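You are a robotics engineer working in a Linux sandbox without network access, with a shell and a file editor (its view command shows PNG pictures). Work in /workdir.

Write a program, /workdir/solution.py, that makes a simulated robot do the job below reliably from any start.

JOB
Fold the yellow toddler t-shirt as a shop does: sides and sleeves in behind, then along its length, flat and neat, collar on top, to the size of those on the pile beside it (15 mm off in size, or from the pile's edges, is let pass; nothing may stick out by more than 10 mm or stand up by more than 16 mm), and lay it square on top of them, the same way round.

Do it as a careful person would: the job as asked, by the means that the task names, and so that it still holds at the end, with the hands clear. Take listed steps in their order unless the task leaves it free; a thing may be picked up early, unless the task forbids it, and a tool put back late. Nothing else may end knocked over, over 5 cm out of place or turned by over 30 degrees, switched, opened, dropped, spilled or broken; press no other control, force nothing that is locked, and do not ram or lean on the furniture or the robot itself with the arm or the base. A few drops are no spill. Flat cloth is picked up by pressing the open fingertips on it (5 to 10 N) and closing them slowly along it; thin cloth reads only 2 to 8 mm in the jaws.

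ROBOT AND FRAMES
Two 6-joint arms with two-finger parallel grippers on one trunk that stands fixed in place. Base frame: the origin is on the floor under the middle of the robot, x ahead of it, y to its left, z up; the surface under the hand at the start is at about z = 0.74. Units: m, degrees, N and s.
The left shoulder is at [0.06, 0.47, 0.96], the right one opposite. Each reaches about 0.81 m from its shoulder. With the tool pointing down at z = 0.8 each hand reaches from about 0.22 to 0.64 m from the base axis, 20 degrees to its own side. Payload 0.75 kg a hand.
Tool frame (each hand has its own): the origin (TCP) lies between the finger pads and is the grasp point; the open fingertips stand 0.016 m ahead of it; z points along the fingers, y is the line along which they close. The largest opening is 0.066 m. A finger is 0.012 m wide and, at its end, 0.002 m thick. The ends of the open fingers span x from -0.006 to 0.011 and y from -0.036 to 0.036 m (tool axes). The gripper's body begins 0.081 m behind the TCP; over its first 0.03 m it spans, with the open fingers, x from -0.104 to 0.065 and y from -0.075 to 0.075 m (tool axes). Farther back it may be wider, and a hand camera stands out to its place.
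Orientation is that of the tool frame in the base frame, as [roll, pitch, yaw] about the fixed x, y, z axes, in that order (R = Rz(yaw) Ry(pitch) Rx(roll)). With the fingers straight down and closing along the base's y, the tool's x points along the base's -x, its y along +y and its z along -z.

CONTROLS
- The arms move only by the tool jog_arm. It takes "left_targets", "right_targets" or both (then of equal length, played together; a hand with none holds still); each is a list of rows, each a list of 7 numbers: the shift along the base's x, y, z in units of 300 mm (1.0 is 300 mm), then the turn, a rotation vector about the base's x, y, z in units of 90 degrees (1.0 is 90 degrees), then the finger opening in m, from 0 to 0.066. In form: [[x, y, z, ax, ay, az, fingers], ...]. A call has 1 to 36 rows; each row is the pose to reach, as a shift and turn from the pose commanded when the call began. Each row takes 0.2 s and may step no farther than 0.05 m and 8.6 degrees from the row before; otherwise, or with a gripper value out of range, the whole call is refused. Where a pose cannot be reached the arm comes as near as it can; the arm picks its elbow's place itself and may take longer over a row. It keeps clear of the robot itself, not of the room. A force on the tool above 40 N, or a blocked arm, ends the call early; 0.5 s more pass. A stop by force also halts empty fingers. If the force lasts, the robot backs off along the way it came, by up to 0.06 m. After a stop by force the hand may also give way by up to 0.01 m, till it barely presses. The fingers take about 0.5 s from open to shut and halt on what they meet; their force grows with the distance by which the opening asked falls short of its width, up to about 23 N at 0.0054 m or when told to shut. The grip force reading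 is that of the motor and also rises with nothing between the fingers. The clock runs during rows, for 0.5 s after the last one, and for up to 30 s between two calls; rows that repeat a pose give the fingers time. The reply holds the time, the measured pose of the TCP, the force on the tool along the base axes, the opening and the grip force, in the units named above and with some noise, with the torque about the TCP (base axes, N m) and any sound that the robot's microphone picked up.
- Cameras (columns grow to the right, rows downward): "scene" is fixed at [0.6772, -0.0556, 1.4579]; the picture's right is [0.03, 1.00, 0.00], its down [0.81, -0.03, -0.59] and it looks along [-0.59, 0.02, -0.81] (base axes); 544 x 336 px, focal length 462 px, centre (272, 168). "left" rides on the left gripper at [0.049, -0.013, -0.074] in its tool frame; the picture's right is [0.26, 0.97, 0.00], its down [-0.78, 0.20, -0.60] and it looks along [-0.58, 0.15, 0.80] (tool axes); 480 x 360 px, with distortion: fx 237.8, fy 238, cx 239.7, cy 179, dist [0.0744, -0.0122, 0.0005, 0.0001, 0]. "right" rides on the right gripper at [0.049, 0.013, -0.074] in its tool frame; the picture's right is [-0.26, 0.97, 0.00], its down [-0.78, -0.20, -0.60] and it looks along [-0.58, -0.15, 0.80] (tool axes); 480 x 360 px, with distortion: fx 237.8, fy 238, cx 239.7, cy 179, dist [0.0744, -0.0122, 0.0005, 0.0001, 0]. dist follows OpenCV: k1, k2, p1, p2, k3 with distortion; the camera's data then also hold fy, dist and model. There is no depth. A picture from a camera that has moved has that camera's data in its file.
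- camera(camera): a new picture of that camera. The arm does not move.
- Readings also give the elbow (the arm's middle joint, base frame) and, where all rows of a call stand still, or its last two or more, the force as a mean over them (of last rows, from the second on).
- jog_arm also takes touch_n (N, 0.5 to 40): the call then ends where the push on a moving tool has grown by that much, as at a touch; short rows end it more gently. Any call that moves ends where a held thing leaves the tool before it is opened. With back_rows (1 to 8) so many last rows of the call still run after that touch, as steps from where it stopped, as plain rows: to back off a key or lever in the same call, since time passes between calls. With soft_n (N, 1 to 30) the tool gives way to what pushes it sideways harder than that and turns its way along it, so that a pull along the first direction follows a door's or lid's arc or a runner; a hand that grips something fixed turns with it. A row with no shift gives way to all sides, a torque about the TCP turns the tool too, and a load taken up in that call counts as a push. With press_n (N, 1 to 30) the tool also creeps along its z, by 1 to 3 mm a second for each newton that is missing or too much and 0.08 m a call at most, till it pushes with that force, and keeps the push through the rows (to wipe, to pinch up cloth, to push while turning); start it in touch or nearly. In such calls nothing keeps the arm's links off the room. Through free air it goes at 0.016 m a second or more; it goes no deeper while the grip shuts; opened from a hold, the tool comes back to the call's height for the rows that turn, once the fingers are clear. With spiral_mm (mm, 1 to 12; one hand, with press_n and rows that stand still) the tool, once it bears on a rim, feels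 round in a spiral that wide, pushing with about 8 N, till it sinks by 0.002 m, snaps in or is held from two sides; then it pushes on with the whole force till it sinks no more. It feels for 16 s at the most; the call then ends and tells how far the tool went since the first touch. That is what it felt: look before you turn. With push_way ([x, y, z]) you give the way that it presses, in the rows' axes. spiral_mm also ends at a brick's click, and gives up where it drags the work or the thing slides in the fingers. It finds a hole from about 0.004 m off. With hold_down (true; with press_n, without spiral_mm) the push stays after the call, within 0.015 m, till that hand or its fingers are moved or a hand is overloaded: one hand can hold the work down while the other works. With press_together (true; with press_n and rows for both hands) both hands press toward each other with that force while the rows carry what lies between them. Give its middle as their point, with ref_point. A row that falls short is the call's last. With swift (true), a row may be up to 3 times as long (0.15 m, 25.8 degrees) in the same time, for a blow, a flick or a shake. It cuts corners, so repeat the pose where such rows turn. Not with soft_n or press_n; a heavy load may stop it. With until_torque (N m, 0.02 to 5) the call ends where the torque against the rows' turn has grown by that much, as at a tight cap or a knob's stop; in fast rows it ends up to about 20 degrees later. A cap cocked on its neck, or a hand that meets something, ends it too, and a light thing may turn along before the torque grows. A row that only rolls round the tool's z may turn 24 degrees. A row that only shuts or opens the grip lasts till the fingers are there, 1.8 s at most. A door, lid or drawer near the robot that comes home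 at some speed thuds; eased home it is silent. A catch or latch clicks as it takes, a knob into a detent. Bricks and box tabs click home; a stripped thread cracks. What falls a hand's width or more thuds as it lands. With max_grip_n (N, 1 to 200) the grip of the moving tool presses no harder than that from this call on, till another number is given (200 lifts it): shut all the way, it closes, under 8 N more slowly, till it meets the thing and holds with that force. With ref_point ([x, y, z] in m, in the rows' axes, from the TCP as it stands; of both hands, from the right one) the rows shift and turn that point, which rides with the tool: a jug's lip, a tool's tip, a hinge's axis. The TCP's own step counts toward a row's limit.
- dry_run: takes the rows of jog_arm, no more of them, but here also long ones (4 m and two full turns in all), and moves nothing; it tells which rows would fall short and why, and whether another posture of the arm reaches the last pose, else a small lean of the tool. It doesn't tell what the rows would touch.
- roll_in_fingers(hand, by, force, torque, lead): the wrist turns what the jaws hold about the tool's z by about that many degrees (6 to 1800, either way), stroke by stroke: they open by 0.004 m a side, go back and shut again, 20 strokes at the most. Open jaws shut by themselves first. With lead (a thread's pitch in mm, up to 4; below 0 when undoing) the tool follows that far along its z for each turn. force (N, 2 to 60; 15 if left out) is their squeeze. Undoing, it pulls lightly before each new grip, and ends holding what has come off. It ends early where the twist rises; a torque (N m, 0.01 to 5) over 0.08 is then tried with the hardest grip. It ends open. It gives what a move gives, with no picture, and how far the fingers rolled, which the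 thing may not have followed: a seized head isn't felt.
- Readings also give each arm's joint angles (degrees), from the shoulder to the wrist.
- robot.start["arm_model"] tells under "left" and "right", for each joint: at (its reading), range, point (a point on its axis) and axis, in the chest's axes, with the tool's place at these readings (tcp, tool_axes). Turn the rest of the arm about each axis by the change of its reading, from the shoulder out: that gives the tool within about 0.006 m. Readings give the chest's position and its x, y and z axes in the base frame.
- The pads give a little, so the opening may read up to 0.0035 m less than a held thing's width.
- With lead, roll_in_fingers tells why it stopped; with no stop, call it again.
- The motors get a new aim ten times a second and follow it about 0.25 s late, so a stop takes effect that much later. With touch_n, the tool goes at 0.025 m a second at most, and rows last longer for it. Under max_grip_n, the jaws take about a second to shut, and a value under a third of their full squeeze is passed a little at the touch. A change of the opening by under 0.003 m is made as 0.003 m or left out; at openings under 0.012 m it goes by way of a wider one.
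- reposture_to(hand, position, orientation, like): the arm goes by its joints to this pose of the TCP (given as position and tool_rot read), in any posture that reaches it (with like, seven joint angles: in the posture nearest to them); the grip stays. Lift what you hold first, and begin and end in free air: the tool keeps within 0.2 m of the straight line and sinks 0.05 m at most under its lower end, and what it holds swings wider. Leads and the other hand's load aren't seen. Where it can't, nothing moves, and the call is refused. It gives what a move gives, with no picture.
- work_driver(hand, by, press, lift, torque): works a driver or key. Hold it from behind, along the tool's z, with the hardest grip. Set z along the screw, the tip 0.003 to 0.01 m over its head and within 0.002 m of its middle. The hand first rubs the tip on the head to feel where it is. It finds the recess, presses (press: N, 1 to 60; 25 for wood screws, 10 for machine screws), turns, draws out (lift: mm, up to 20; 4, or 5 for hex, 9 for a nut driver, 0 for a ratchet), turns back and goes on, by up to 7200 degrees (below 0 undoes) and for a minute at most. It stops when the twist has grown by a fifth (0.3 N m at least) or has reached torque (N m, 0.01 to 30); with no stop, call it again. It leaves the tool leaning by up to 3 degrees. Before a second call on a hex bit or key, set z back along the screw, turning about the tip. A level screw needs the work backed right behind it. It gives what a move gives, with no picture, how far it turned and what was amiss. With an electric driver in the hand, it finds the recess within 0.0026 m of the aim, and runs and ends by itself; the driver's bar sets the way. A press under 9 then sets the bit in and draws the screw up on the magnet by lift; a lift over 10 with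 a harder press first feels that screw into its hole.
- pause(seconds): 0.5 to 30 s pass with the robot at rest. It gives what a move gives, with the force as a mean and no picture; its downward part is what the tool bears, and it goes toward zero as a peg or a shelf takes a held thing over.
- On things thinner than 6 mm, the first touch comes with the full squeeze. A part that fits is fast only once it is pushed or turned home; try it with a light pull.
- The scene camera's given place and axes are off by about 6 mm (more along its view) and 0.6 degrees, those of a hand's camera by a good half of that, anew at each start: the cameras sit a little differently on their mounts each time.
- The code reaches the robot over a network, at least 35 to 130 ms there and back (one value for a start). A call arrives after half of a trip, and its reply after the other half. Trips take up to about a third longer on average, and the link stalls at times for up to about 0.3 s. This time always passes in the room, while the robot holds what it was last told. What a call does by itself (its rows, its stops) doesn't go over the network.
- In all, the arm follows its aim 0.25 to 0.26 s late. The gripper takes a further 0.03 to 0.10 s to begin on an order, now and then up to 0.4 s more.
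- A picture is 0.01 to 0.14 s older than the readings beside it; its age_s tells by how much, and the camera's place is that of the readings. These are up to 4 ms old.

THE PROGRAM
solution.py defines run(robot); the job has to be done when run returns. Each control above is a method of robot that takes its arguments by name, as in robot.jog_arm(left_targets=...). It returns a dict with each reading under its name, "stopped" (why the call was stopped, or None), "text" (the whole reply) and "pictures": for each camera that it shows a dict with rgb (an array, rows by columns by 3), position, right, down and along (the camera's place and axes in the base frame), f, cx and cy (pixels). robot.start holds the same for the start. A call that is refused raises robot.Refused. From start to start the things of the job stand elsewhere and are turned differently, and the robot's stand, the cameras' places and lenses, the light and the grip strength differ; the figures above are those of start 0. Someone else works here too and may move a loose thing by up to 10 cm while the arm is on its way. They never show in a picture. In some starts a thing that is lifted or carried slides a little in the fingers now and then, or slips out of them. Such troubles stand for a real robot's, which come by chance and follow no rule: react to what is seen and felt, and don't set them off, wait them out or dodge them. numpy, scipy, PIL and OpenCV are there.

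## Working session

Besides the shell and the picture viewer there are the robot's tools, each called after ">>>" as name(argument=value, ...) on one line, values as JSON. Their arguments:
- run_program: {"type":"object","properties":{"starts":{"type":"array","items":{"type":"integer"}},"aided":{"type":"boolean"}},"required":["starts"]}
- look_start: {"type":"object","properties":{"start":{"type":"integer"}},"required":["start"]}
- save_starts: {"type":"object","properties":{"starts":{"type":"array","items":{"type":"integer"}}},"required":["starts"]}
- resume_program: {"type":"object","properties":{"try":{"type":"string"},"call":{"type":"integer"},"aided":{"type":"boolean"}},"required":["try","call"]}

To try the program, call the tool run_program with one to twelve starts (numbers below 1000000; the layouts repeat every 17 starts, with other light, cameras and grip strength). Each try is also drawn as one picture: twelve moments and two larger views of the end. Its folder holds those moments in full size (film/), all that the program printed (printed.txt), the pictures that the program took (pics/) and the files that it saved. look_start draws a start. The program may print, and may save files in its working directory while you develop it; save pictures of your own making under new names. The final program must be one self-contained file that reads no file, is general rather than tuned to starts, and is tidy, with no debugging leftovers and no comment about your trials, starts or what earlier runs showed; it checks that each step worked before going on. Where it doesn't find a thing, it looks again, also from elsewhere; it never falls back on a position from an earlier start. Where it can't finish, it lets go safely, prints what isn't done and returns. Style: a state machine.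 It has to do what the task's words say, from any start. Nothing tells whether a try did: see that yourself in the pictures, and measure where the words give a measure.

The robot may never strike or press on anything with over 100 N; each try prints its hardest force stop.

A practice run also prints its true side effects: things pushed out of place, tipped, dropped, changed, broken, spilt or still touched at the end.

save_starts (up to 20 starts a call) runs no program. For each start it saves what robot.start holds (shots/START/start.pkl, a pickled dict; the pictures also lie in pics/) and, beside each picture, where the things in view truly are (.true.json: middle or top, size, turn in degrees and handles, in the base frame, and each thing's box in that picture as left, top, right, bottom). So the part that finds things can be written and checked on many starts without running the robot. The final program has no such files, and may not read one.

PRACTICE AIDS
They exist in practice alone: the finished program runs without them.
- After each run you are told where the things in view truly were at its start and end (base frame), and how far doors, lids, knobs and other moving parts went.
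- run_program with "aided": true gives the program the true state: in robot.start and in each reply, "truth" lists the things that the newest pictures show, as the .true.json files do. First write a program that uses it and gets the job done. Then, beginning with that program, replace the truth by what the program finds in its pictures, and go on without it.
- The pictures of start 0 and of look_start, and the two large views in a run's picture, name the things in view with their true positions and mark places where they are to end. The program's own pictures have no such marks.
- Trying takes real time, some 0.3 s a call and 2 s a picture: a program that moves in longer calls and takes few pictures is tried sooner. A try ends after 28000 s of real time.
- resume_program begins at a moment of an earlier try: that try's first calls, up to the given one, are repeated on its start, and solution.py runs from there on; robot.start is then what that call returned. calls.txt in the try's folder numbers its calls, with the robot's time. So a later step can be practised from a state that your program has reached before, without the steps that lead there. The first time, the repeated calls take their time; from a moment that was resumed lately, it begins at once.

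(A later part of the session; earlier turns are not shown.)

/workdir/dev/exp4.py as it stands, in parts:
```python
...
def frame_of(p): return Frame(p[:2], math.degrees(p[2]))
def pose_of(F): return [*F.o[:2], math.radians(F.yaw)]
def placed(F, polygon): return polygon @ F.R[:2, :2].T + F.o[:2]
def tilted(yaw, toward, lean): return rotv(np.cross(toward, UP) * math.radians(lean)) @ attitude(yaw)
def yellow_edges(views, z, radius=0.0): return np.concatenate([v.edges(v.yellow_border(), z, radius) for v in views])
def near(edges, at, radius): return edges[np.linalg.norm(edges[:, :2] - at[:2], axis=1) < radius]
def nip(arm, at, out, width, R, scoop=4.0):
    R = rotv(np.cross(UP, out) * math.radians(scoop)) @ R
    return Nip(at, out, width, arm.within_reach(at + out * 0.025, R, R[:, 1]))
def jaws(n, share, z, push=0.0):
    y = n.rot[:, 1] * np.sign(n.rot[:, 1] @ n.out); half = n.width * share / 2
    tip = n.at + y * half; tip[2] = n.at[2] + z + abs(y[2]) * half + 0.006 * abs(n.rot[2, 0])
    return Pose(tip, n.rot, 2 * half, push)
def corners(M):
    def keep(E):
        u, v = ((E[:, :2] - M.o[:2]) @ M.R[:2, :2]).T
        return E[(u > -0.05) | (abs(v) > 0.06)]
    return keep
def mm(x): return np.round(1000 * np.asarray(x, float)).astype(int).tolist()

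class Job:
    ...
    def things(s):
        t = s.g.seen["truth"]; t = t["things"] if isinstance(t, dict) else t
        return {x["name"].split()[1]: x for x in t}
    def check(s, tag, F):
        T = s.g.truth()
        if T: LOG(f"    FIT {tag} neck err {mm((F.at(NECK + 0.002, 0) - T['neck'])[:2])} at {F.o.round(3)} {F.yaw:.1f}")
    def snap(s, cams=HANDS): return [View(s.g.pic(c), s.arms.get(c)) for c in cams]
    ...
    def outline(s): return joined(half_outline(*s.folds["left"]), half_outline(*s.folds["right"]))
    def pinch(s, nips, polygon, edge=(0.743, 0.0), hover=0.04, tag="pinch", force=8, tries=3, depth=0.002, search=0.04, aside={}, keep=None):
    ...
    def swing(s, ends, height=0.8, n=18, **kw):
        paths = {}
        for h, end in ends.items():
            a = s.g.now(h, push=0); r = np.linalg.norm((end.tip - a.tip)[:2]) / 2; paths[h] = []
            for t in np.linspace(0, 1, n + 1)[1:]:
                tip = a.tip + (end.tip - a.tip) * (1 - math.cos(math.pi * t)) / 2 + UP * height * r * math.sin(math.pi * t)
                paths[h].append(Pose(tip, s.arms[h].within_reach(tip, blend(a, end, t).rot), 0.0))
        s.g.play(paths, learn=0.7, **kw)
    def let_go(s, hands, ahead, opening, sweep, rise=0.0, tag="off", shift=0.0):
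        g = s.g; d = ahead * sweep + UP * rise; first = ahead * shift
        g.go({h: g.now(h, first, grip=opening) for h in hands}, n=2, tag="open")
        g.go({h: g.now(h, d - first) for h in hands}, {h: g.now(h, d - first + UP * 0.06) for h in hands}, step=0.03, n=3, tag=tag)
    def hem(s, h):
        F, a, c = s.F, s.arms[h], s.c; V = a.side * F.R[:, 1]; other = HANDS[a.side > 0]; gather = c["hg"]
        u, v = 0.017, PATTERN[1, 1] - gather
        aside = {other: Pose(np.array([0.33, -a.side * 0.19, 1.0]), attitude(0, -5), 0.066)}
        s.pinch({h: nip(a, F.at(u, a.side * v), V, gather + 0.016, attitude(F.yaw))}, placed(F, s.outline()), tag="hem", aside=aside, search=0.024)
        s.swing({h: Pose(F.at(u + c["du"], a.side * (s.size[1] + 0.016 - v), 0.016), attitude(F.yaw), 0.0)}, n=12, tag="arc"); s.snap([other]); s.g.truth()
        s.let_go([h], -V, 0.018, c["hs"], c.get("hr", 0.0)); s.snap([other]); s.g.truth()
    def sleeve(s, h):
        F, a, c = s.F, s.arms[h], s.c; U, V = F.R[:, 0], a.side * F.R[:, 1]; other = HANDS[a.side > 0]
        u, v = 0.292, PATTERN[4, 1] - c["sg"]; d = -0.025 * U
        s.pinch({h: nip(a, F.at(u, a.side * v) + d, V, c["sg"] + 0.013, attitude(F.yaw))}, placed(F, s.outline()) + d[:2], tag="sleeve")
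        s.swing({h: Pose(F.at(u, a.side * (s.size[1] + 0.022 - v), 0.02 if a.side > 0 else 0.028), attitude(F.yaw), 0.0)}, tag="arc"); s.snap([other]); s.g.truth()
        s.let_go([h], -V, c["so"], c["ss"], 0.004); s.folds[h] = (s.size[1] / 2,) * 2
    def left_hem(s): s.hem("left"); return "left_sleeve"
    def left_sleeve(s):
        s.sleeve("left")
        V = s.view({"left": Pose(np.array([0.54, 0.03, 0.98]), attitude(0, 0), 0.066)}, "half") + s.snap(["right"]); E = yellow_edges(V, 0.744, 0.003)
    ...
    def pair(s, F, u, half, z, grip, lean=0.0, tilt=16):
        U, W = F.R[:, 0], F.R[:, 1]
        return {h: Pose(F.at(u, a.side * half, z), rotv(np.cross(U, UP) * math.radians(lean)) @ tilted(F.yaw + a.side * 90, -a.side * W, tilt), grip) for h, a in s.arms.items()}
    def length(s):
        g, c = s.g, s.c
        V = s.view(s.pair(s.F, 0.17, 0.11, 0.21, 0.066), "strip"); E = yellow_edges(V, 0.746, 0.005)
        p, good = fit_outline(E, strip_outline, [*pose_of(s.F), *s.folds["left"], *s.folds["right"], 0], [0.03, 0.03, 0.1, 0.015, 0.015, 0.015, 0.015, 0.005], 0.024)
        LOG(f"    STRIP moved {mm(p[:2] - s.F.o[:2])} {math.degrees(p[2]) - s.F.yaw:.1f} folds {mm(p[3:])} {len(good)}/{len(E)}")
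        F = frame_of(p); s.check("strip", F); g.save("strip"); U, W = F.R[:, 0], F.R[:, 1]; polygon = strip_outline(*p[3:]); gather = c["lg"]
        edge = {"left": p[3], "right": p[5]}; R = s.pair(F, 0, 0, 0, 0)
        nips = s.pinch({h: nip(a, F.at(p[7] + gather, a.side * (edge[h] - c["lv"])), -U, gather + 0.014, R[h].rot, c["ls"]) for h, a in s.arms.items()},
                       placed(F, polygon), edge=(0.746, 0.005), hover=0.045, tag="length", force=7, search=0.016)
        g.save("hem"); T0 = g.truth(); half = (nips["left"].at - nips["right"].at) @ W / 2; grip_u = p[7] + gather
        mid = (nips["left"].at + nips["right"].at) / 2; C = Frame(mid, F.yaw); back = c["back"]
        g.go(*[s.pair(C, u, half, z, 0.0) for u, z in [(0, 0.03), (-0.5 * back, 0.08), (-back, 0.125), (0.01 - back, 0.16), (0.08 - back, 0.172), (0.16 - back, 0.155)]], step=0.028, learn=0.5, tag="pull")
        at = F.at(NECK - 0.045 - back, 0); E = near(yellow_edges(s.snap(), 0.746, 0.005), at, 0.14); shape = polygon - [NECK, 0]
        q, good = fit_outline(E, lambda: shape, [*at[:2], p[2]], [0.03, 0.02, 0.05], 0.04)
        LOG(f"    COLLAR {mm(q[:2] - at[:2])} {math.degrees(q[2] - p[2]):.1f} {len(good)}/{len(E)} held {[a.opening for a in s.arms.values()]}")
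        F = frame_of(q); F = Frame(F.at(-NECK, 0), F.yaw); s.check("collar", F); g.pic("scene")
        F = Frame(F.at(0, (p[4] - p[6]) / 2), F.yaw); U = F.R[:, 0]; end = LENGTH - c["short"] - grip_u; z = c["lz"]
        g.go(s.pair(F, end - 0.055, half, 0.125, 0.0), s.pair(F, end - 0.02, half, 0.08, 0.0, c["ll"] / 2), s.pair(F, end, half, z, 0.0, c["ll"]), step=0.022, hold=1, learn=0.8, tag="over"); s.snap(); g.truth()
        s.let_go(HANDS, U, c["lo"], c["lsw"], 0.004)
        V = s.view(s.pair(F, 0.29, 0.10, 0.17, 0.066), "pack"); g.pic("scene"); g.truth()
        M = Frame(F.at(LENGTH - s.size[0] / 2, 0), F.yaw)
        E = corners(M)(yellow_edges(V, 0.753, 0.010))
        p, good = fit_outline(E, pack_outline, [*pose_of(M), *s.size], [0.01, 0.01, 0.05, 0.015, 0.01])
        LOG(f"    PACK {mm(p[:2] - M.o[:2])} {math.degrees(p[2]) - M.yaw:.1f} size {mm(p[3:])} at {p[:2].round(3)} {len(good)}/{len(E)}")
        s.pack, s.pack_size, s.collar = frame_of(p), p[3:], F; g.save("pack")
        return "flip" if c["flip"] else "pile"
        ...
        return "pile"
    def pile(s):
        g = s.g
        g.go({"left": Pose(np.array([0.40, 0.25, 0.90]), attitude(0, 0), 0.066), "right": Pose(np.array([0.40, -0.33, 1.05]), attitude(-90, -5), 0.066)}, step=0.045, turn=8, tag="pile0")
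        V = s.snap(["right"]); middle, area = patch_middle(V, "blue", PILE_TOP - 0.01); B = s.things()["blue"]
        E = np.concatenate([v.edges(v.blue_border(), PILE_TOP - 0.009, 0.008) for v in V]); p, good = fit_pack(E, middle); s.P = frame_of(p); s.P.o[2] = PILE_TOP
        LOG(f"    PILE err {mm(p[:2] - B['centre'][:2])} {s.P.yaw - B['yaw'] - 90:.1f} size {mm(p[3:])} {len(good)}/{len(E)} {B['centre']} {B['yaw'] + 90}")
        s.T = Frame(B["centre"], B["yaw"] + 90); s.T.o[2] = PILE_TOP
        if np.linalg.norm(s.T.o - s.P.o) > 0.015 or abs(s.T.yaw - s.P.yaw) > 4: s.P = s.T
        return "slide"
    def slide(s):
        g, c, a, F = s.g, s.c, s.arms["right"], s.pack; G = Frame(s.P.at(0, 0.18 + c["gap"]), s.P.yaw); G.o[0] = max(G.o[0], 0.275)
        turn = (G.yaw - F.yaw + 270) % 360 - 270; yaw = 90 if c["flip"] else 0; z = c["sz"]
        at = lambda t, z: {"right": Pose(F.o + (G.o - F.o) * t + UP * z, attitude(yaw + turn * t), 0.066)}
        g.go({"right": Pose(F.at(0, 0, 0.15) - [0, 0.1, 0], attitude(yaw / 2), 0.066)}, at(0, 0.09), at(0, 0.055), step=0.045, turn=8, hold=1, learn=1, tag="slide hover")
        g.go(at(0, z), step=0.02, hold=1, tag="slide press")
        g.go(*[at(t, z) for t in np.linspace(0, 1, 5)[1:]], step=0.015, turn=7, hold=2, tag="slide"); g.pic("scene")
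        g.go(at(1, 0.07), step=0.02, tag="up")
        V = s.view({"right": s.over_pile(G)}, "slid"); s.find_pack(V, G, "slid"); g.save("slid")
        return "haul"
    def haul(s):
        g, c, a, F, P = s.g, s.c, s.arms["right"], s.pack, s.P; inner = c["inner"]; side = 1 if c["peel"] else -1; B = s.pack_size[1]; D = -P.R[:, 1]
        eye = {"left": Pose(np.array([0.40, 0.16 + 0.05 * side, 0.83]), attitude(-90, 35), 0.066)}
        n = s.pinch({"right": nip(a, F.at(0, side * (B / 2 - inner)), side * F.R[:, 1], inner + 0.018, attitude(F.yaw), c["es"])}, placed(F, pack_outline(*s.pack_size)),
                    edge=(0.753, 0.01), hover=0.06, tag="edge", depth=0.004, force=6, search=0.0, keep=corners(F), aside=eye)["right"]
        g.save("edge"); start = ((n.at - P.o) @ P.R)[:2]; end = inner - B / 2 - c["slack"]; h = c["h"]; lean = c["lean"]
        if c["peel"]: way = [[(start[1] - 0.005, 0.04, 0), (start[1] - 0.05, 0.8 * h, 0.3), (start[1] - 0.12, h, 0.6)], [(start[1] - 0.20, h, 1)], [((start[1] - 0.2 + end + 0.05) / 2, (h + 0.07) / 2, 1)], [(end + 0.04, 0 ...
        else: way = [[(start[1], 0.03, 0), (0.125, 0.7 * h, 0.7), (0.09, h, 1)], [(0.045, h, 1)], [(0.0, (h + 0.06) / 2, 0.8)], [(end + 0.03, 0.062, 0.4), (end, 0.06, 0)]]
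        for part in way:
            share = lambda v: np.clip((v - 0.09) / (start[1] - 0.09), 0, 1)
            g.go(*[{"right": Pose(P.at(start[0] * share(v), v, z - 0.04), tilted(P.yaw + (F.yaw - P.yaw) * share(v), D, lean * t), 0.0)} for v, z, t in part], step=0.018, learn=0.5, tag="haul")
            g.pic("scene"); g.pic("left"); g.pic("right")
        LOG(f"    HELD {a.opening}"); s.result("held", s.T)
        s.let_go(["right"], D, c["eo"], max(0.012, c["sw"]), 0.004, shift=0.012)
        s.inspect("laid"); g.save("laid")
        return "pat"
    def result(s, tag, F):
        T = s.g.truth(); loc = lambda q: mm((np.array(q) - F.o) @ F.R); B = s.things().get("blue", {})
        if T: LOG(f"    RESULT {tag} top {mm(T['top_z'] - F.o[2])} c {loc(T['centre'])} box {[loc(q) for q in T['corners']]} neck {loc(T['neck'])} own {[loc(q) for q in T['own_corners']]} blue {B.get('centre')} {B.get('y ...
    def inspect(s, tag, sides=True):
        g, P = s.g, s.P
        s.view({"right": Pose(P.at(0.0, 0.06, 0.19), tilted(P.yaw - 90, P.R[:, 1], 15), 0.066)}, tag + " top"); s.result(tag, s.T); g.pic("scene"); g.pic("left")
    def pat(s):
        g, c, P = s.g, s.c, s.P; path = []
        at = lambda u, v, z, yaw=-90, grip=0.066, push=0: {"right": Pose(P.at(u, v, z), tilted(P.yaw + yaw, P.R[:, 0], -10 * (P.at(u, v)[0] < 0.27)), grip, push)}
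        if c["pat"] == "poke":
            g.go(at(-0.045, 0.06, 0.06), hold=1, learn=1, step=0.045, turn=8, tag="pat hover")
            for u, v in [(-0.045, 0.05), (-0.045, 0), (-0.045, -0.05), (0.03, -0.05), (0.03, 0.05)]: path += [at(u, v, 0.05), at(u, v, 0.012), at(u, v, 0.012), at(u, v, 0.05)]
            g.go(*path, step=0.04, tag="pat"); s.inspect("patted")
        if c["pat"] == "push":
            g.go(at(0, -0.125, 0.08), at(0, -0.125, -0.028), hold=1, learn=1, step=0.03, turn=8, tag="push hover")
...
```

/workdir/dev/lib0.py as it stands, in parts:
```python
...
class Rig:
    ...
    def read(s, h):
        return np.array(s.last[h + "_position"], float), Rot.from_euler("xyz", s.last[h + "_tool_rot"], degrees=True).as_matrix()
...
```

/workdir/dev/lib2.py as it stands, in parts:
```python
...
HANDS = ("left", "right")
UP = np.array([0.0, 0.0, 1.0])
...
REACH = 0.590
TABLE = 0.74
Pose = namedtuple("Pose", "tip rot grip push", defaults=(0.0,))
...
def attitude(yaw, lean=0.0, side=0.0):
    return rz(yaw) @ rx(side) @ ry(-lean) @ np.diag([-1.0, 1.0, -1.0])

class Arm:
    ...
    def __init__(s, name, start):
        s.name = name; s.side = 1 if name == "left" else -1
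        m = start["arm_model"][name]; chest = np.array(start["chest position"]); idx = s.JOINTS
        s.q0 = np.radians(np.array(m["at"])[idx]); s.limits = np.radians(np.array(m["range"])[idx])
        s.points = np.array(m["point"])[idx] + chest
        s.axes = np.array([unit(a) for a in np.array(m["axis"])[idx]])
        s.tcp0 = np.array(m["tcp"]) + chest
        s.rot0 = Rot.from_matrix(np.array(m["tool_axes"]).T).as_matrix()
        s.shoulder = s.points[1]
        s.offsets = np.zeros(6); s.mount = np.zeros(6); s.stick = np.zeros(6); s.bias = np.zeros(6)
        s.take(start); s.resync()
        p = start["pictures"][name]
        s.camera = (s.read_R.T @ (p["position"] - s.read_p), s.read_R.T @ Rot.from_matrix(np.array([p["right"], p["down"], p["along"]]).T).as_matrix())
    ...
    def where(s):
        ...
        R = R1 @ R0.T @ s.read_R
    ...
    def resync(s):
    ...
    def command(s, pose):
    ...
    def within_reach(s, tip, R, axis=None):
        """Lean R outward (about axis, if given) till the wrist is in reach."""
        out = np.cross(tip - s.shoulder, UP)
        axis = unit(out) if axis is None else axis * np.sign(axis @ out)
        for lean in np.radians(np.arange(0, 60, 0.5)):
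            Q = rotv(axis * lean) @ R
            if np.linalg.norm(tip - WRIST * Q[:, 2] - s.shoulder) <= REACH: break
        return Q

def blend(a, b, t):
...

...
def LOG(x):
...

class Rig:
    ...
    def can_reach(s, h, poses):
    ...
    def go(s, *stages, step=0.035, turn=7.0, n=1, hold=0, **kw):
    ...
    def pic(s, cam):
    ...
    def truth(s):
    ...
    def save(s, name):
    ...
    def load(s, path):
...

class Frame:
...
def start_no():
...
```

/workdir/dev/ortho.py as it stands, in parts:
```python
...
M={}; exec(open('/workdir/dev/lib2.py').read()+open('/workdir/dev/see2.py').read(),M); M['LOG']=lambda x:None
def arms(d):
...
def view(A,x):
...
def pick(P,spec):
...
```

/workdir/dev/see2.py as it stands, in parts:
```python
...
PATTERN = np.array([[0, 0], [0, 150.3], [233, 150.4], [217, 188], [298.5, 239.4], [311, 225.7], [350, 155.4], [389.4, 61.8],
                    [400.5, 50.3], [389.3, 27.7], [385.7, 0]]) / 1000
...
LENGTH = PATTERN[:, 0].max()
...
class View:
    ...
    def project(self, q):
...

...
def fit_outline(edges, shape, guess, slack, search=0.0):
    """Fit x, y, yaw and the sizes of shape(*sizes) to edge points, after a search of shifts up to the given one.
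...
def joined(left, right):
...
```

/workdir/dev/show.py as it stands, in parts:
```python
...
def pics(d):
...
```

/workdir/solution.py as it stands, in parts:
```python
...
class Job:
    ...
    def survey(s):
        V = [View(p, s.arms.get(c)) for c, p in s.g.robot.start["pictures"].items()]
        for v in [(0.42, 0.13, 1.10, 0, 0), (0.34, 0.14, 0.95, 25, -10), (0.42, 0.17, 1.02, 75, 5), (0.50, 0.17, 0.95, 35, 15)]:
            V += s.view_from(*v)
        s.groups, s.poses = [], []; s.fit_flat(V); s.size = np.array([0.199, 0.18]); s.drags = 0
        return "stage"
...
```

View /tmp/a.png

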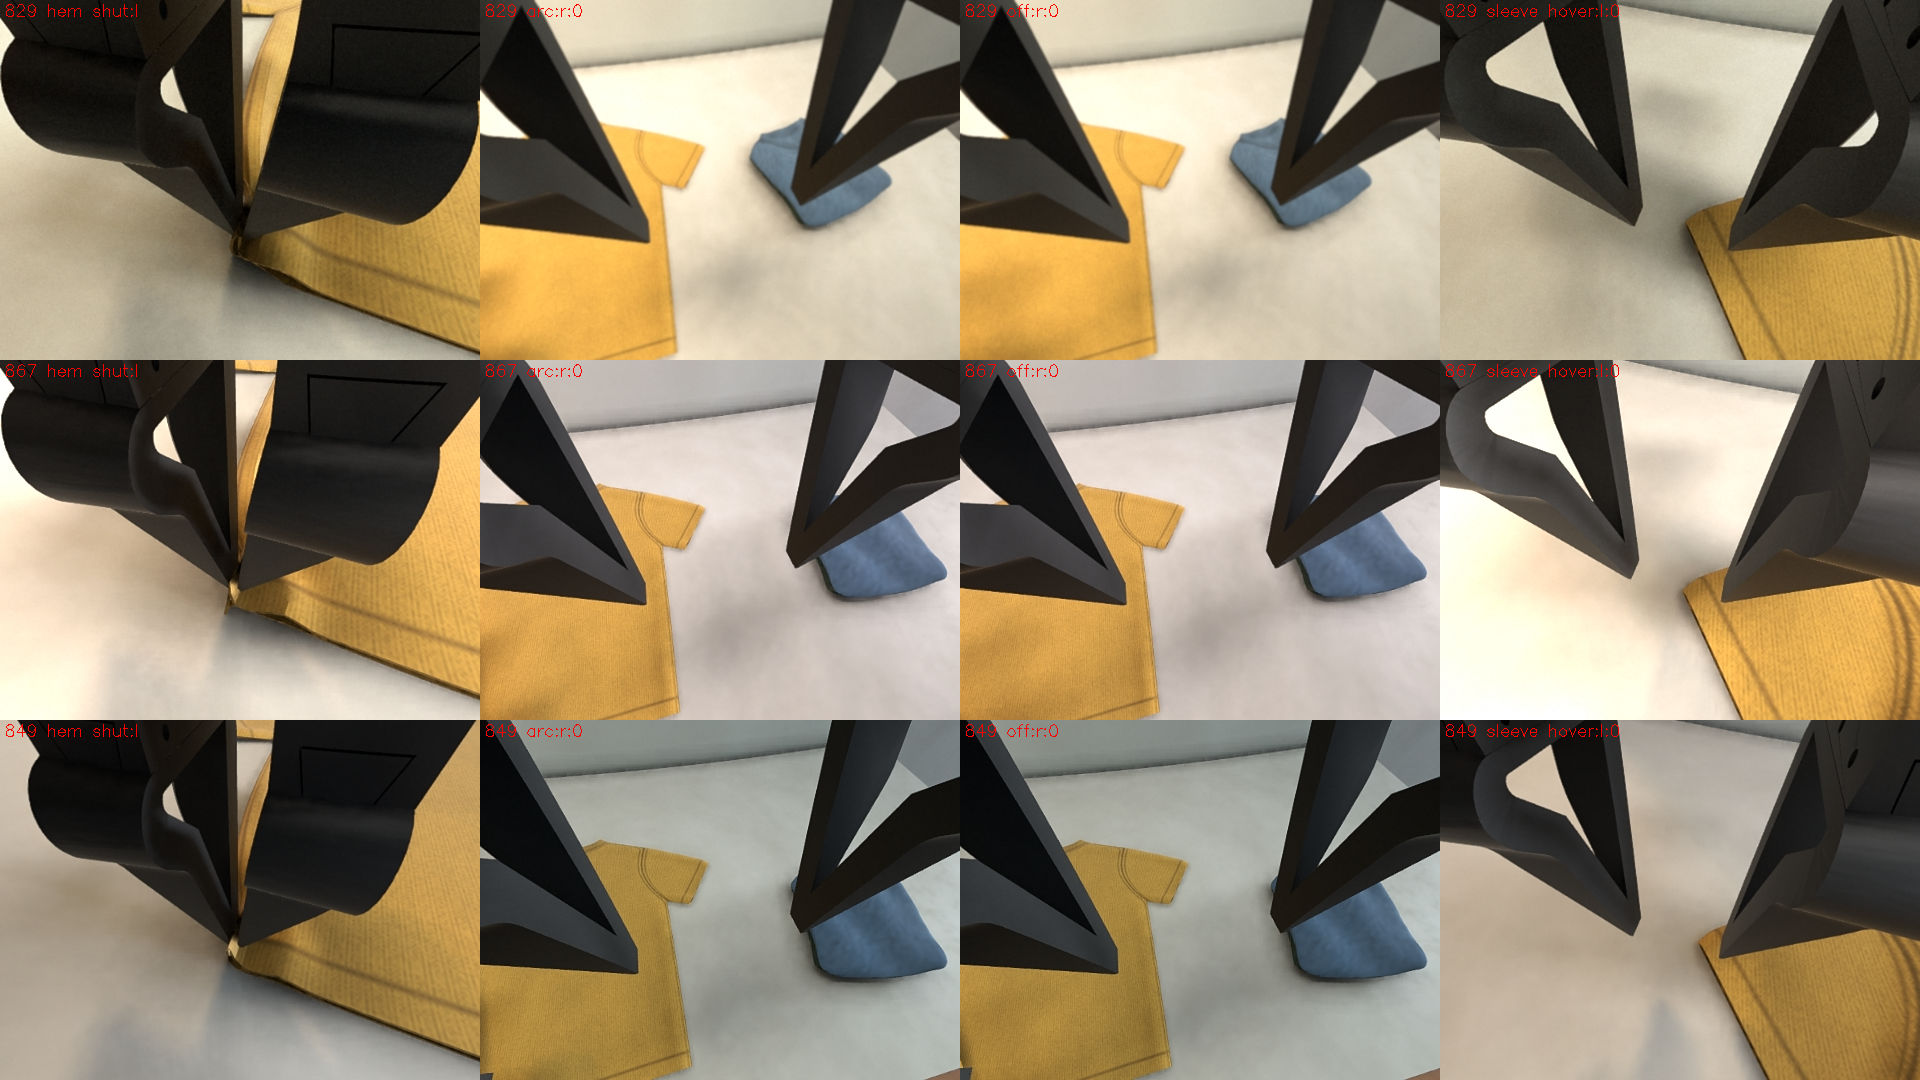

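```bash
cd /workdir/dev; cat > t11.py <<'EOF'
import sys; sys.argv=['x']
from ortho import *
d='/workdir/runs/014_start829'; P=pics(d); A=arms(d); x=pick(P,'hem hover:r'); x=pick(P,'arc:r:0'); v=view(A,x); a=A['right']
dark=cv2.morphologyEx(((v.rgb.max(2)<0.5)&~v.blue).astype(np.uint8),cv2.MORPH_OPEN,np.ones((3,3)))
n,l=cv2.connectedComponents(dark); keep=[k for k in range(1,n) if (l==k).sum()>5000]; m=np.isin(l,keep)
free=np.pad(~m,1); D=cv2.distanceTransform(free.astype(np.uint8),cv2.DIST_L2,3)[1:-1,1:-1]
print(m.mean(),D.max())
c0,R0=a.camera; pts=np.array([[u,w,z] for u in np.linspace(-.105,.105,7) for w in np.linspace(-.095,.095,7) for z in (0.0,0.025)])
res=[]
for yaw in (-90,0):
  for z in (0.17,0.2,0.23,0.26):
    best=(-9,)
    for lean in (0,8,15,25):
      for dy in (-15,0,15):
        R=M['attitude'](yaw+dy,lean)
        for u in np.arange(-.15,.15,.01):
          for w in np.arange(-.12,.15,.01):
            tcp=np.array([u,w,z])-0.016*R[:,2]; c=tcp+R@c0
            uv=v.project((pts-c)@(R@R0)).round().astype(int)
            ok=(uv>=0).all()and(uv[:,0]<480).all()and(uv[:,1]<360).all()
            if ok:
                s=D[uv[:,1],uv[:,0]]; sc=s.min()-(s==0).sum()
                if sc>best[0]: best=(round(float(sc),1),lean,dy,round(u,3),round(w,3),(c).round(3))
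    print(yaw,z,best)
EOF
python3 t11.py
```

```text
0.2517534722222222 102.185
-90 0.17 (-1.0, 25, -15, np.float64(0.1), np.float64(0.14), array([0.133, 0.216, 0.231]))
-90 0.2 (6.4, 25, 15, np.float64(0.06), np.float64(0.14), array([0.051, 0.222, 0.261]))
-90 0.23 (8.6, 15, 0, np.float64(0.04), np.float64(0.14), array([0.053, 0.21 , 0.304]))
-90 0.26 (11.0, 15, 15, np.float64(0.0), np.float64(0.13), array([-0.006,  0.201,  0.334]))
0 0.17 (4.6, 25, -15, np.float64(-0.15), np.float64(0.09), array([-0.226,  0.123,  0.231]))
0 0.2 (7.4, 15, 0, np.float64(-0.13), np.float64(0.04), array([-0.2  ,  0.053,  0.274]))
0 0.23 (15.3, 15, 0, np.float64(-0.15), np.float64(0.04), array([-0.22 ,  0.053,  0.304]))
0 0.26 (17.6, 15, 15, np.float64(-0.15), np.float64(-0.01), array([-0.221, -0.016,  0.334]))
```

```bash
cd /workdir/dev; python3 - <<'EOF'
s=open('exp4.py').read()
a=s.index("    def hem(s, h):"); b=s.index("    def sleeve(s, h):")
s=s[:a]+'''    def hem(s, h):
        F, a, c = s.F, s.arms[h], s.c["hem"][h == "right"]; V = a.side * F.R[:, 1]; other = HANDS[a.side > 0]; gather = c["hg"]
        u, v = c["hu"], PATTERN[1, 1] - gather
        aside = {other: Pose(np.array([0.33, -a.side * 0.24, 1.0]), attitude(0, -5), 0.066)}
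        s.pinch({h: nip(a, F.at(u, a.side * v), V, gather + 0.016, attitude(F.yaw))}, placed(F, s.outline()), tag="hem", aside=aside, search=0.024)
        end = lambda off, z: Pose(F.at(u + 0.003, a.side * (s.size[1] + off - v), z), tilted(F.yaw, V, c["hl"]), 0.0)
        s.swing({h: end(c["ho"] - c["over"], c["hz"] + 0.008 * (c["over"] > 0))}, n=12, tag="arc")
        if c["over"]: s.g.go({h: end(c["ho"], c["hz"])}, n=2, tag="back")
        s.snap([h]); s.corner(h, "held")
        s.let_go([h], -V, c["hop"], c["hs"], c["hr"], peek=True); s.snap([h]); s.corner(h, "free")
    def corner(s, h, tag):
        T = s.g.truth(); a = s.arms[h]
        if T:
            own = (np.array(T["own_corners"][:2]) - s.F.o) @ s.F.R * [1, a.side, 1]
            LOG(f"    CORNER {h} {tag} {mm(own[own[:, 1].argmax()])} tip {mm((a.where()[0] - s.F.o) @ s.F.R * [1, a.side, 1])} top {mm(T['top_z'] - TABLE)} o {a.opening}")
'''+s[b:]
s=s.replace('''    def let_go(s, hands, ahead, opening, sweep, rise=0.0, tag="off", shift=0.0):''','''    def let_go(s, hands, ahead, opening, sweep, rise=0.0, tag="off", shift=0.0, peek=False):''')
s=s.replace('''n=2, tag="open")
''','''n=2, tag="open")
        if peek: s.snap(hands)
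''')
s=s.replace("a.side * (s.size[1] + 0.022 - v)","a.side * (s.size[1] + (0.028 if a.side > 0 else 0.018) - v)")
s=s.replace('''; s.snap([other]); s.g.truth()
        s.let_go([h], -V, c["so"]''','''
        s.let_go([h], -V, c["so"]''')
s=s.replace('''        F = frame_of(p); s.check("strip", F);''','''        s.corner("left", "strip"); s.corner("right", "strip")
        F = frame_of(p); s.check("strip", F);''')
a=s.index('''        V = s.view(s.pair(F, 0.29, 0.10, 0.17, 0.066), "pack")'''); b=s.index("    def pile(s):")
s=s[:a]+'''        V = s.view(s.pair(F, 0.29, 0.10, 0.17, 0.066), "pack") + s.view(s.pair(F, 0.335, 0.10, 0.17, 0.066), "pack")
        s.pack_size = np.array([0.192, 0.178]); s.find_pack(V, Frame(F.at(LENGTH - s.size[0] / 2, 0), F.yaw), "pack"); g.save("pack")
        return "crease" if c["crease"] else "pile"
    def crease(s):
        g, F = s.g, s.pack; L, B = s.pack_size; path = []
        at = lambda u, v, z: {"right": Pose(F.at(u, v, z), s.arms["right"].within_reach(F.at(u, v, z), attitude(F.yaw)), 0.066)}
        g.go({"left": Pose(np.array([0.40, 0.25, 0.90]), attitude(0, 0), 0.066), "right": Pose(F.at(0, -0.1, 0.15), attitude(20), 0.066)}, step=0.045, turn=8, tag="crease hover")
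        g.go(at(0.016 - L / 2, -0.04, 0.06), hold=1, learn=1, step=0.045, turn=8, tag="crease hover")
        for u, v in [(0.016 - L / 2, -0.04), (0.016 - L / 2, 0.04), (0.06, 0.036), (0.06, -0.036)]: path += [at(u, v, 0.05), at(u, v, 0.004), at(u, v, 0.004), at(u, v, 0.05)]
        g.go(*path, step=0.04, tag="crease"); s.snap(["right"]); s.result("creased", F)
        return "pile"
    def over_pile(s, P, v=0.035): return Pose(P.at(0.025, v, 0.20), tilted(P.yaw - 90, P.R[:, 1], -5), 0.066)
    def find_pack(s, V, M, tag):
        E = corners(M)(near(yellow_edges(V, 0.753, 0.010), M.o, 0.2))
        p, good = fit_outline(E, packed, [*pose_of(M), *s.pack_size], [0.03, 0.03, 0.2, 0.012, 0.012], 0.032)
        LOG(f"    FIND {tag} {mm((np.r_[p[:2], 0] - M.o) @ M.R)[:2]} {math.degrees(p[2]) - M.yaw:.1f} size {mm(p[3:])} at {p[:2].round(3)} {len(good)}/{len(E)}")
        s.pack, s.pack_size = frame_of(p), p[3:]; s.result(tag, s.pack)
'''+s[b:]
a=s.index("    def slide(s):")
s=s[:a]+'''    def slide(s):
        g, c, a, F = s.g, s.c, s.arms["right"], s.pack; G = Frame(s.P.at(0, 0.178 + c["gap"]), s.P.yaw); G.o[0] = max(G.o[0], 0.275)
        turn = G.yaw - F.yaw; z = c["sz"]
        at = lambda t, z: {"right": Pose(F.o + (G.o - F.o) * t + UP * z, attitude(turn * t), 0.066)}
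        g.go({"right": Pose(F.at(0, 0, 0.15) - [0, 0.1, 0], attitude(0), 0.066)}, at(0, 0.09), at(0, 0.055), step=0.045, turn=8, hold=1, learn=1, tag="slide hover")
        g.go(at(0, z), step=0.02, hold=1, tag="slide press")
        g.go(*[at(t, z) for t in np.linspace(0, 1, 5)[1:]], step=0.015, turn=7, hold=2, tag="slide")
        g.go(at(1, 0.07), step=0.02, tag="up")
        V = s.view({"right": s.over_pile(G, 0.04)}, "slid") + s.view({"right": s.over_pile(G, -0.03)}, "slid"); s.find_pack(V, G, "slid"); g.save("slid")
        return "haul"
    def haul(s):
        g, c, a, F, P = s.g, s.c, s.arms["right"], s.pack, s.P; inner = c["inner"]; B = s.pack_size[1]; D = -P.R[:, 1]
        eye = {"left": Pose(np.array([0.40, 0.21, 0.85]), attitude(-90, 30), 0.066)}
        n = s.pinch({"right": nip(a, F.at(0, B / 2 - inner), F.R[:, 1], inner + 0.018, attitude(F.yaw), c["es"])}, placed(F, packed(*s.pack_size)),
                    edge=(0.753, 0.01), hover=0.06, tag="edge", depth=0.004, force=6, search=0.0, keep=corners(F), aside=eye)["right"]
        g.save("edge"); u0, v0 = ((n.at - P.o) @ P.R)[:2]; end = inner - B / 2 - c["slack"]; fl = c["fl"]
        share = lambda v: np.clip((v - 0.06) / (v0 - 0.06), 0, 1)
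        def pose(v, z, lean):
            tip = P.at(u0 * share(v), v, z - 0.04)
            return Pose(tip, a.within_reach(tip, tilted(P.yaw + (F.yaw - P.yaw) * share(v), D, lean)), 0.0)
        g.go({"right": pose(v0 - 0.005, 0.035, 8)}, {"right": pose(v0 - 0.03, 0.07, fl / 2)}, step=0.018, learn=0.5, tag="lift"); g.pic("left"); g.pic("right"); LOG(f"    LIFTED {a.opening}")
        for bl in (c["bl"], c["bl"] + 12, c["bl"] + 25, 0):
            if g.can_reach("right", [pose(0.1, 0.1, 0), pose(0.0, 0.1, bl / 2), pose(end, 0.06, bl), pose(end - 0.05, 0.07, bl)]): break
        way = {"A": [[(v0 - 0.08, 0.095, fl), (0.09, 0.10, fl)], [(0.03, 0.10, fl / 2)], [(end + 0.035, 0.08, bl / 2)]],
               "B": [[(v0 - 0.08, 0.10, fl), (0.09, 0.115, fl)], [(0.02, 0.135, fl / 2)], [(-0.02, 0.125, bl / 3), (end + 0.015, 0.09, 0.7 * bl)]],
               "C": [[(v0 - 0.08, 0.11, fl), (0.10, 0.14, fl)], [(0.035, 0.165, fl / 2)], [(-0.015, 0.14, bl / 3), (end + 0.015, 0.09, 0.7 * bl)]]}[c["way"]] + [[(end, c["ez"], bl)]]
        for part in way:
            g.go(*[{"right": pose(*w)} for w in part], step=0.018, learn=0.5, tag="haul", hold=int(part is way[-1]))
            g.pic("scene"); g.pic("left"); LOG(f"    BLUE {s.things().get('blue', {}).get('centre')}")
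        LOG(f"    HELD {a.opening} lean {bl}"); s.snap(["right"]); s.result("held", s.T)
        s.let_go(["right"], D, 0.02, 0.05, 0.008, shift=0.004)
        s.inspect("laid"); g.save("laid")
        return "pat"
    def result(s, tag, F):
        T = s.g.truth(); loc = lambda q: mm((np.array(q) - F.o) @ F.R); B = s.things().get("blue", {})
        if T: LOG(f"    RESULT {tag} top {mm(T['top_z'] - F.o[2])} c {loc(T['centre'])} box {[loc(q) for q in T['corners']]} neck {loc(T['neck'])} own {[loc(q) for q in T['own_corners']]} blue {B.get('centre')} {B.get('yaw')}")
    def inspect(s, tag):
        for v in (-0.05, 0.0, 0.05): s.view({"right": s.over_pile(s.P, v)}, tag)
        s.result(tag, s.T); s.g.pic("left")
    def on_pile(s, u, v, z, yaw=0.0, grip=0.066):
        P = s.P
        return {"right": Pose(P.at(u, v, z), tilted(P.yaw - 90 + yaw, P.R[:, 0], -10 * (P.at(u, v)[0] < 0.28)), grip)}
    def pat(s):
        g, c, at = s.g, s.c, s.on_pile; path = []
        g.go(at(-0.045, 0.0, 0.06), hold=1, learn=1, step=0.045, turn=8, tag="pat hover")
        if c["stroke"]:
            for u in (-0.045, 0.04): path += [at(u, 0.0, 0.06), at(u, -0.015, c["stroke"] + 0.004), at(u, -0.04, c["stroke"]), at(u, -0.075, c["stroke"]), at(u, -0.115, c["stroke"]), at(u, -0.115, 0.06)]
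            g.go(*path, at(-0.045, -0.07, 0.06), step=0.035, tag="stroke"); s.snap(["right"]); s.result("stroked", s.T); path = []
        for u, v in [(-0.047, -0.068), (-0.047, -0.025), (-0.047, 0.025), (-0.047, 0.068), (0.036, 0.062), (0.036, 0.0), (0.036, -0.062)]: path += [at(u, v, 0.05), at(u, v, c["pz"]), at(u, v, c["pz"]), at(u, v, 0.05)]
        g.go(*path, step=0.045, tag="pat"); s.inspect("patted"); g.save("patted")
        return "nudge"
    def nudge(s):
        g, c, at = s.g, s.c, s.on_pile; z = c["nz"]
        for du, dv, turn in c["nudges"]:
            g.go(at(0, 0, 0.055), hold=1, learn=1, step=0.045, turn=8, tag="nudge hover")
            g.go(at(0, 0, z), at(0, 0, z), at(du, dv, z, turn), at(du, dv, z, turn), at(du, dv, 0.05, turn), step=0.02, n=2, tag="nudge"); s.snap(["right"]); s.result(f"nudged {mm([du, dv])} {turn}", s.T)
        s.view({"right": s.over_pile(s.P, 0.0)}, "end")
        return None
'''
s=s.replace('def mm(x)','''PACKED = np.array([(-.5, 0), (-.5, .44), (-.46, .5), (.41, .5), (.43, .45), (.45, .33), (.5, .28), (.455, .15), (.44, 0)])
def packed(length, width): return joined(PACKED, PACKED) * [length, width]
def mm(x)''')
open('exp5.py','w').write(s)
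EOF
cat > e11.py <<'EOF'
H = dict(hg=0.023, hu=0.017, ho=0.016, over=0.0, hz=0.016, hl=0, hop=0.018, hs=0.035, hr=0.0)
HEMS = [dict(H, hl=35, ho=0.012, hz=0.012, hop=0.02, hr=0.008), dict(H, hg=0.014, hz=0.014), dict(H, hop=0.03, hs=0.001, hz=0.02, ho=0.012),
        dict(H, hg=0.016, hl=35, ho=0.012, hz=0.012, hr=0.008), dict(H, over=0.02, hz=0.010), dict(H, hu=0.04, hl=25, ho=0.012, hr=0.004)]
BASE = dict(sg=0.025, so=0.02, ss=0.025, lg=0.02, lv=0.022, ls=6, back=0.045, short=0.018, lz=0.04, ll=0, lo=0.024, lsw=0.025,
            sz=0.010, es=8, slack=0.004, ez=0.06)
KEYS = "way bl fl inner gap crease stroke pz nz".split()
VARIANTS = [
    ("A", -30, 0, .030, .010, 0, 0.0, 0.008, 0.008),
    ("A", -55, 25, .036, .025, 1, 0.022, 0.004, 0.004),
    ("A", 0, 25, .030, .010, 0, 0.026, 0.008, 0.012),
    ("A", -45, 0, .036, .010, 1, 0.0, 0.004, 0.008),
    ("B", -30, 25, .030, .025, 1, 0.022, 0.008, 0.004),
    ("B", -55, 0, .030, .010, 0, 0.0, 0.004, 0.012),
    ("B", 0, 0, .036, .025, 1, 0.026, 0.008, 0.008),
    ("B", -45, 25, .036, .010, 0, 0.0, 0.004, 0.004),
    ("C", -30, 0, .036, .010, 0, 0.022, 0.008, 0.012),
    ("C", -55, 25, .030, .010, 1, 0.0, 0.004, 0.008),
    ("C", -45, 0, .030, .025, 0, 0.026, 0.008, 0.004),
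    ("C", -30, 25, .026, .025, 1, 0.0, 0.004, 0.012),
]
def run(robot):
    k = (start_no() // 17) % 12; v = dict(zip(KEYS, VARIANTS[k])); hems = [k % 6, (k + 1 + 2 * (k // 6)) % 6]
    c = dict(BASE, **v, hem=[HEMS[i] for i in hems], nudges=[(0.015, 0, 0), (0, -0.015, 0)] if k % 2 else [(0, 0.015, 0), (0, 0, 8)]); LOG(str(v) + " hems " + str(hems))
    job = Job(robot, c); state = "survey"
    try:
        while state: state = getattr(job, state)()
    finally: job.g.save("last")
EOF
cat lib2.py see2.py exp5.py e11.py > ../solution.py
for k in 1020 1043 1061 1221; do python3 mock.py $k 2>&1 | tail -5; done; grep -E "IK miss|CORNER|HELD" /tmp/mock/start1043/log.txt | head -20
```

```text
done, sim time 162.0
unreachable right [ 0.565 -0.037  0.846] [ 57.  70.  39. -86.  71. 142.]
unreachable right [ 0.559 -0.036  0.829] [ 58.  70.  39. -85.  72. 140.]
unreachable right [ 0.554 -0.033  0.827] [ 58.  70.  38. -83.  72. 138.]
done, sim time 193.6
done, sim time 175.0
unreachable right [ 0.552 -0.047  0.975] [  58.   67.   41. -108.   85.  175.]
unreachable right [ 0.549 -0.048  0.975] [  57.   70.   35. -113.   88.  175.]
unreachable right [ 0.553 -0.04   0.953] [  57.   70.   30. -115.   88.  175.]
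done, sim time 185.8
    CORNER left held [37, 240, 3] tip [24, 55, 0] top 8 o 0.002
    CORNER left free [37, 240, 3] tip [22, 20, 81] top 8 o 0.018
    CORNER right held [-51, 47, 2] tip [24, 60, 7] top 8 o 0.002
    CORNER right free [-51, 47, 2] tip [23, 59, 87] top 8 o 0.03
    CORNER left strip [39, 240, 3] tip [173, 107, 205] top 8 o 0.066
    CORNER right strip [-51, 47, 2] tip [171, 107, 218] top 8 o 0.066
   IK miss right 0.0213 [ 57.  70.  38. -80.  71. 129.]
   IK miss right 0.0647 [ 57.  70.  40. -87.  71. 144.]
   IK miss right 0.0647 [ 57.  70.  40. -87.  71. 144.]
   IK miss right 0.0630 [ 57.  70.  40. -86.  71. 142.]
   IK miss right 0.0617 [ 58.  70.  40. -84.  71. 140.]
   IK miss right 0.0602 [ 58.  70.  40. -83.  72. 139.]
   IK miss right 0.0584 [ 59.  70.  40. -82.  72. 137.]
   IK miss right 0.0561 [ 59.  70.  40. -80.  72. 135.]
   IK miss right 0.0537 [ 59.  70.  39. -79.  72. 133.]
   IK miss right 0.0683 [ 59.  70.  40. -81.  72. 138.]
   IK miss right 0.0860 [ 60.  70.  42. -85.  72. 147.]
   IK miss right 0.1353 [ 60.  70.  43. -97.  76. 172.]
   IK miss right 0.1489 [ 60.  70.  43. -97.  76. 172.]
   IK miss right 0.1489 [ 60.  70.  43. -97.  76. 172.]
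```

```bash
cd /workdir/dev; for k in 1043 1221; do awk '/IK miss/{n++; next} /^\[/{if(n)print n, $0; n=0} /FIND|PILE/{print}' /tmp/mock/start$k/log.txt | cut -c1-150; done
```

```text
    FIND pack [61, -47] 4.3 size [198, 183] at [ 0.54  -0.048] 85/612
    PILE err [1, 9] 90.1 size [201, 207] 168/198 [0.516, -0.366, 0.77] -17.0
    FIND slid [-46, 43] -10.0 size [191, 176] at [ 0.544 -0.117] 152/215
3 [114 edge hover] t=138.6 
12 [116 edge press] t=141.6 
12 [117 edge shut] t=144.6 
11 [119 lift] t=147.4 
16 [122 haul] t=150.4 
4 [125 haul] t=151.8 
4 [128 haul] t=153.2 
4 [131 haul] t=154.6 
2 [135 open] t=155.6 
6 [136 off] t=157.4 
12 [137 laid] t=160.4 
2 [139 laid] t=161.4 
2 [141 laid] t=162.4 
5 [144 pat hover] t=164.0 
26 [145 stroke] t=169.8 
23 [147 pat] t=175.0 
23 [148 pat] t=180.2 
4 [149 patted] t=181.6 
2 [151 patted] t=182.6 
2 [153 patted] t=183.6 
5 [156 nudge hover] t=185.2 
12 [157 nudge] t=188.2 
2 [159 nudge hover] t=189.2 
12 [160 nudge] t=192.2 
4 [162 end] t=193.6 
    FIND pack [60, -47] 6.4 size [199, 183] at [ 0.54  -0.048] 82/603
    PILE err [-1, 6] 90.0 size [199, 207] 162/203 [0.518, -0.357, 0.77] -1.0
    FIND slid [19, 45] -24.8 size [196, 189] at [ 0.541 -0.11 ] 160/271
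3 [114 edge hover] t=135.6 
15 [116 edge press] t=139.2 
12 [117 edge shut] t=142.2 
11 [119 lift] t=145.0 
16 [122 haul] t=148.0 
4 [125 haul] t=149.4 
8 [128 haul] t=151.6 
3 [131 haul] t=152.8 
2 [135 open] t=153.8 
6 [136 off] t=155.6 
12 [137 laid] t=158.6 
2 [139 laid] t=159.6 
2 [141 laid] t=160.6 
5 [144 pat hover] t=162.2 
24 [145 pat] t=167.6 
23 [146 pat] t=172.8 
4 [147 patted] t=174.2 
2 [149 patted] t=175.2 
2 [151 patted] t=176.2 
5 [154 nudge hover] t=177.8 
11 [155 nudge] t=180.6 
2 [157 nudge hover] t=181.6 
11 [158 nudge] t=184.4 
4 [160 end] t=185.8 
```

```bash
cd /workdir/dev; cat > t12.py <<'EOF'
import pickle, numpy as np, math
M={}; exec(open('lib2.py').read()+open('see2.py').read()+open('exp5.py').read(),M); M['LOG']=lambda x:None; globals().update(M)
LAY=[(.438,-.461,-4),(.45,-.418,17),(.399,-.503,-19),(.5,-.384,20),(.375,-.401,11),(.434,-.456,-6),(.516,-.366,-17),(.337,-.364,17),(.298,-.39,-28),(.484,-.399,-10),(.456,-.434,-22),(.48,-.498,-28),(.379,-.396,-27),(.473,-.401,13),(.518,-.357,-1),(.518,-.367,19),(.413,-.443,-10)]
for k,(x,y,yaw) in enumerate(LAY):
    d=pickle.load(open(f'/workdir/shots/{k}/start.pkl','rb')); a=Arm('right',d); P=Frame([x,y],yaw); out=[]
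    for gap in (0.01,0.035):
        G=Frame(P.at(0,0.178+gap),yaw); n=nip(a,G.at(0,0.06),G.R[:,1],0.048,attitude(yaw),8)
        a.resync(); cur=a.goal; miss=0
        for tgt in (jaws(n,1,0.09),jaws(n,1,0.004),jaws(n,0,0.004)):
            for t in np.linspace(0,1,12): p=blend(cur,tgt,t); a.command(p._replace(rot=a.within_reach(p.tip,p.rot))); miss=max(miss,a.miss)
            cur=tgt
        out.append((round(miss,4),round(math.degrees(math.acos(-n.rot[2,2]))),np.degrees(a.q_goal).round().astype(int).tolist()))
    print(k,a.shoulder.round(3),out)
EOF
python3 t12.py
```

```text
0 [ 0.06 -0.47  0.96] [(np.float64(0.0001), 8, [36, 43, 83, -7, 59, 44]), (np.float64(0.0001), 8, [38, 46, 78, -7, 62, 45])]
1 [ 0.06 -0.47  0.96] [(np.float64(0.0001), 8, [46, 37, 97, -9, 50, 35]), (np.float64(0.0001), 8, [49, 38, 94, -9, 53, 37])]
2 [ 0.06 -0.47  0.96] [(np.float64(0.0001), 8, [28, 43, 84, -6, 59, 51]), (np.float64(0.0001), 8, [30, 46, 78, -6, 62, 52])]
3 [ 0.06 -0.47  0.96] [(np.float64(0.0001), 8, [45, 43, 83, -9, 57, 30]), (np.float64(0.0001), 8, [48, 45, 80, -8, 59, 32])]
4 [ 0.06 -0.47  0.96] [(np.float64(0.0001), 8, [53, 35, 101, -8, 50, 47]), (np.float64(0.0001), 8, [55, 37, 96, -7, 53, 49])]
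5 [ 0.06 -0.47  0.96] [(np.float64(0.0001), 8, [36, 45, 81, -7, 60, 45]), (np.float64(0.0001), 8, [38, 47, 75, -6, 63, 47])]
6 [ 0.06 -0.47  0.96] [(np.float64(0.0018), 45, [46, 64, 53, -51, 58, 86]), (np.float64(0.0606), 60, [50, 70, 48, -69, 61, 99])]
7 [ 0.06 -0.47  0.96] [(np.float64(0.0001), 8, [62, 34, 103, -7, 49, 50]), (np.float64(0.0001), 8, [65, 36, 99, -7, 52, 52])]
8 [ 0.06 -0.47  0.96] [(np.float64(0.0001), 8, [41, 44, 83, -3, 61, 71]), (np.float64(0.0001), 8, [42, 48, 75, -3, 65, 72])]
9 [ 0.06 -0.47  0.96] [(np.float64(0.0001), 10, [38, 60, 50, -10, 72, 50]), (np.float64(0.0001), 16, [41, 60, 51, -17, 68, 57])]
10 [ 0.06 -0.47  0.96] [(np.float64(0.0001), 9, [32, 59, 52, -9, 73, 56]), (np.float64(0.0001), 17, [36, 59, 52, -18, 68, 64])]
11 [ 0.06 -0.47  0.96] [(np.float64(0.0001), 12, [24, 59, 51, -13, 70, 56]), (np.float64(0.0001), 21, [28, 60, 52, -22, 66, 64])]
12 [ 0.06 -0.47  0.96] [(np.float64(0.0001), 8, [36, 54, 61, -4, 72, 64]), (np.float64(0.0001), 9, [38, 59, 53, -6, 75, 67])]
13 [ 0.06 -0.47  0.96] [(np.float64(0.0001), 8, [44, 43, 84, -8, 57, 36]), (np.float64(0.0001), 8, [47, 45, 79, -8, 60, 38])]
14 [ 0.06 -0.47  0.96] [(np.float64(0.0001), 15, [43, 60, 50, -16, 67, 49]), (np.float64(0.0001), 21, [47, 61, 50, -22, 63, 55])]
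15 [ 0.06 -0.47  0.96] [(np.float64(0.0001), 8, [45, 48, 73, -8, 62, 30]), (np.float64(0.0001), 8, [47, 50, 69, -8, 65, 32])]
16 [ 0.06 -0.47  0.96] [(np.float64(0.0001), 8, [37, 45, 80, -6, 61, 50]), (np.float64(0.0001), 8, [39, 48, 73, -6, 65, 51])]
```

```bash
cd /workdir/dev; python3 - <<'EOF'
s=open('lib2.py').read()
s=s.replace("<= REACH: break","<= s.reach: break").replace("s.shoulder = s.points[1]","s.shoulder = s.points[1]; s.reach = REACH")
open('lib2.py','w').write(s)
s=open('exp5.py').read()
s=s.replace('''G.o[0] = max(G.o[0], 0.275)
''','''G.o[0] = max(G.o[0], 0.275)
        a.reach = 0.603; far = np.linalg.norm((G.at(0, 0.085) - a.shoulder)[:2])
        if far > 0.61: c["es"] = 4; G = Frame(s.P.at(0, 0.184), s.P.yaw)
''')
s=s.replace('''s.find_pack(V, G, "slid"); g.save("slid")
        return "haul"''','''s.find_pack(V, G, "slid"); g.save("slid")
        off = (s.pack.o - G.o) @ G.R; s.slides += 1
        return "slide" if s.slides < 2 and (abs(off[0]) > 0.007 or abs(off[1]) > 0.01 or abs(s.pack.yaw - G.yaw) > 3.5) else "haul"''')
s=s.replace('s.drags = 0','s.drags = s.slides = 0')
s=s.replace('''        at = lambda t, z: {"right": Pose(F.o + (G.o - F.o) * t + UP * z, attitude(turn * t), 0.066)}
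        g.go({"right": Pose(F.at(0, 0, 0.15) - [0, 0.1, 0], attitude(0), 0.066)}, at(0, 0.09)''','''        at = lambda t, z: {"right": Pose(F.o + (G.o - F.o) * t + UP * z, attitude(F.yaw + turn * t), 0.066)}
        g.go({"right": Pose(F.at(0, 0, 0.15) - [0, 0.1 * (s.slides == 0), 0], attitude(F.yaw), 0.066)}, at(0, 0.09)''')
open('exp5.py','w').write(s)
s=open('t12.py').read().replace("for gap in (0.01,0.035):","a.reach=0.603\n    for gap in (0.006,0.016):").replace("attitude(yaw),8)","attitude(yaw),4)")
open('t12.py','w').write(s)
EOF
python3 t12.py | sed -n '7p;15p'; cat lib2.py see2.py exp5.py e11.py > ../solution.py; python3 mock.py 1020 | tail -3; python3 -c "
L=[0,3,7,14,9,8,15,6,11,13,1,12]
print([1020+17*k+l for k,l in enumerate(L)], [((1020+17*k+l)//17)%12 for k,l in enumerate(L)])"
```

```text
6 [ 0.06 -0.47  0.96] [(np.float64(0.0351), 26, [41, 64, 44, -27, 63, 67]), (np.float64(0.0425), 31, [42, 65, 44, -33, 61, 72])]
14 [ 0.06 -0.47  0.96] [(np.float64(0.0149), 5, [40, 64, 41, -5, 75, 42]), (np.float64(0.0241), 6, [41, 64, 41, -7, 74, 43])]
unreachable right [ 0.541 -0.046  0.829] [42. 70.  6. -2. 88. 38.]
unreachable right [ 0.541 -0.046  0.829] [42. 70.  6. -2. 88. 38.]
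done, sim time 162.2
[1020, 1040, 1061, 1085, 1097, 1113, 1137, 1145, 1167, 1186, 1191, 1219] [0, 1, 2, 3, 4, 5, 6, 7, 8, 9, 10, 11]
```

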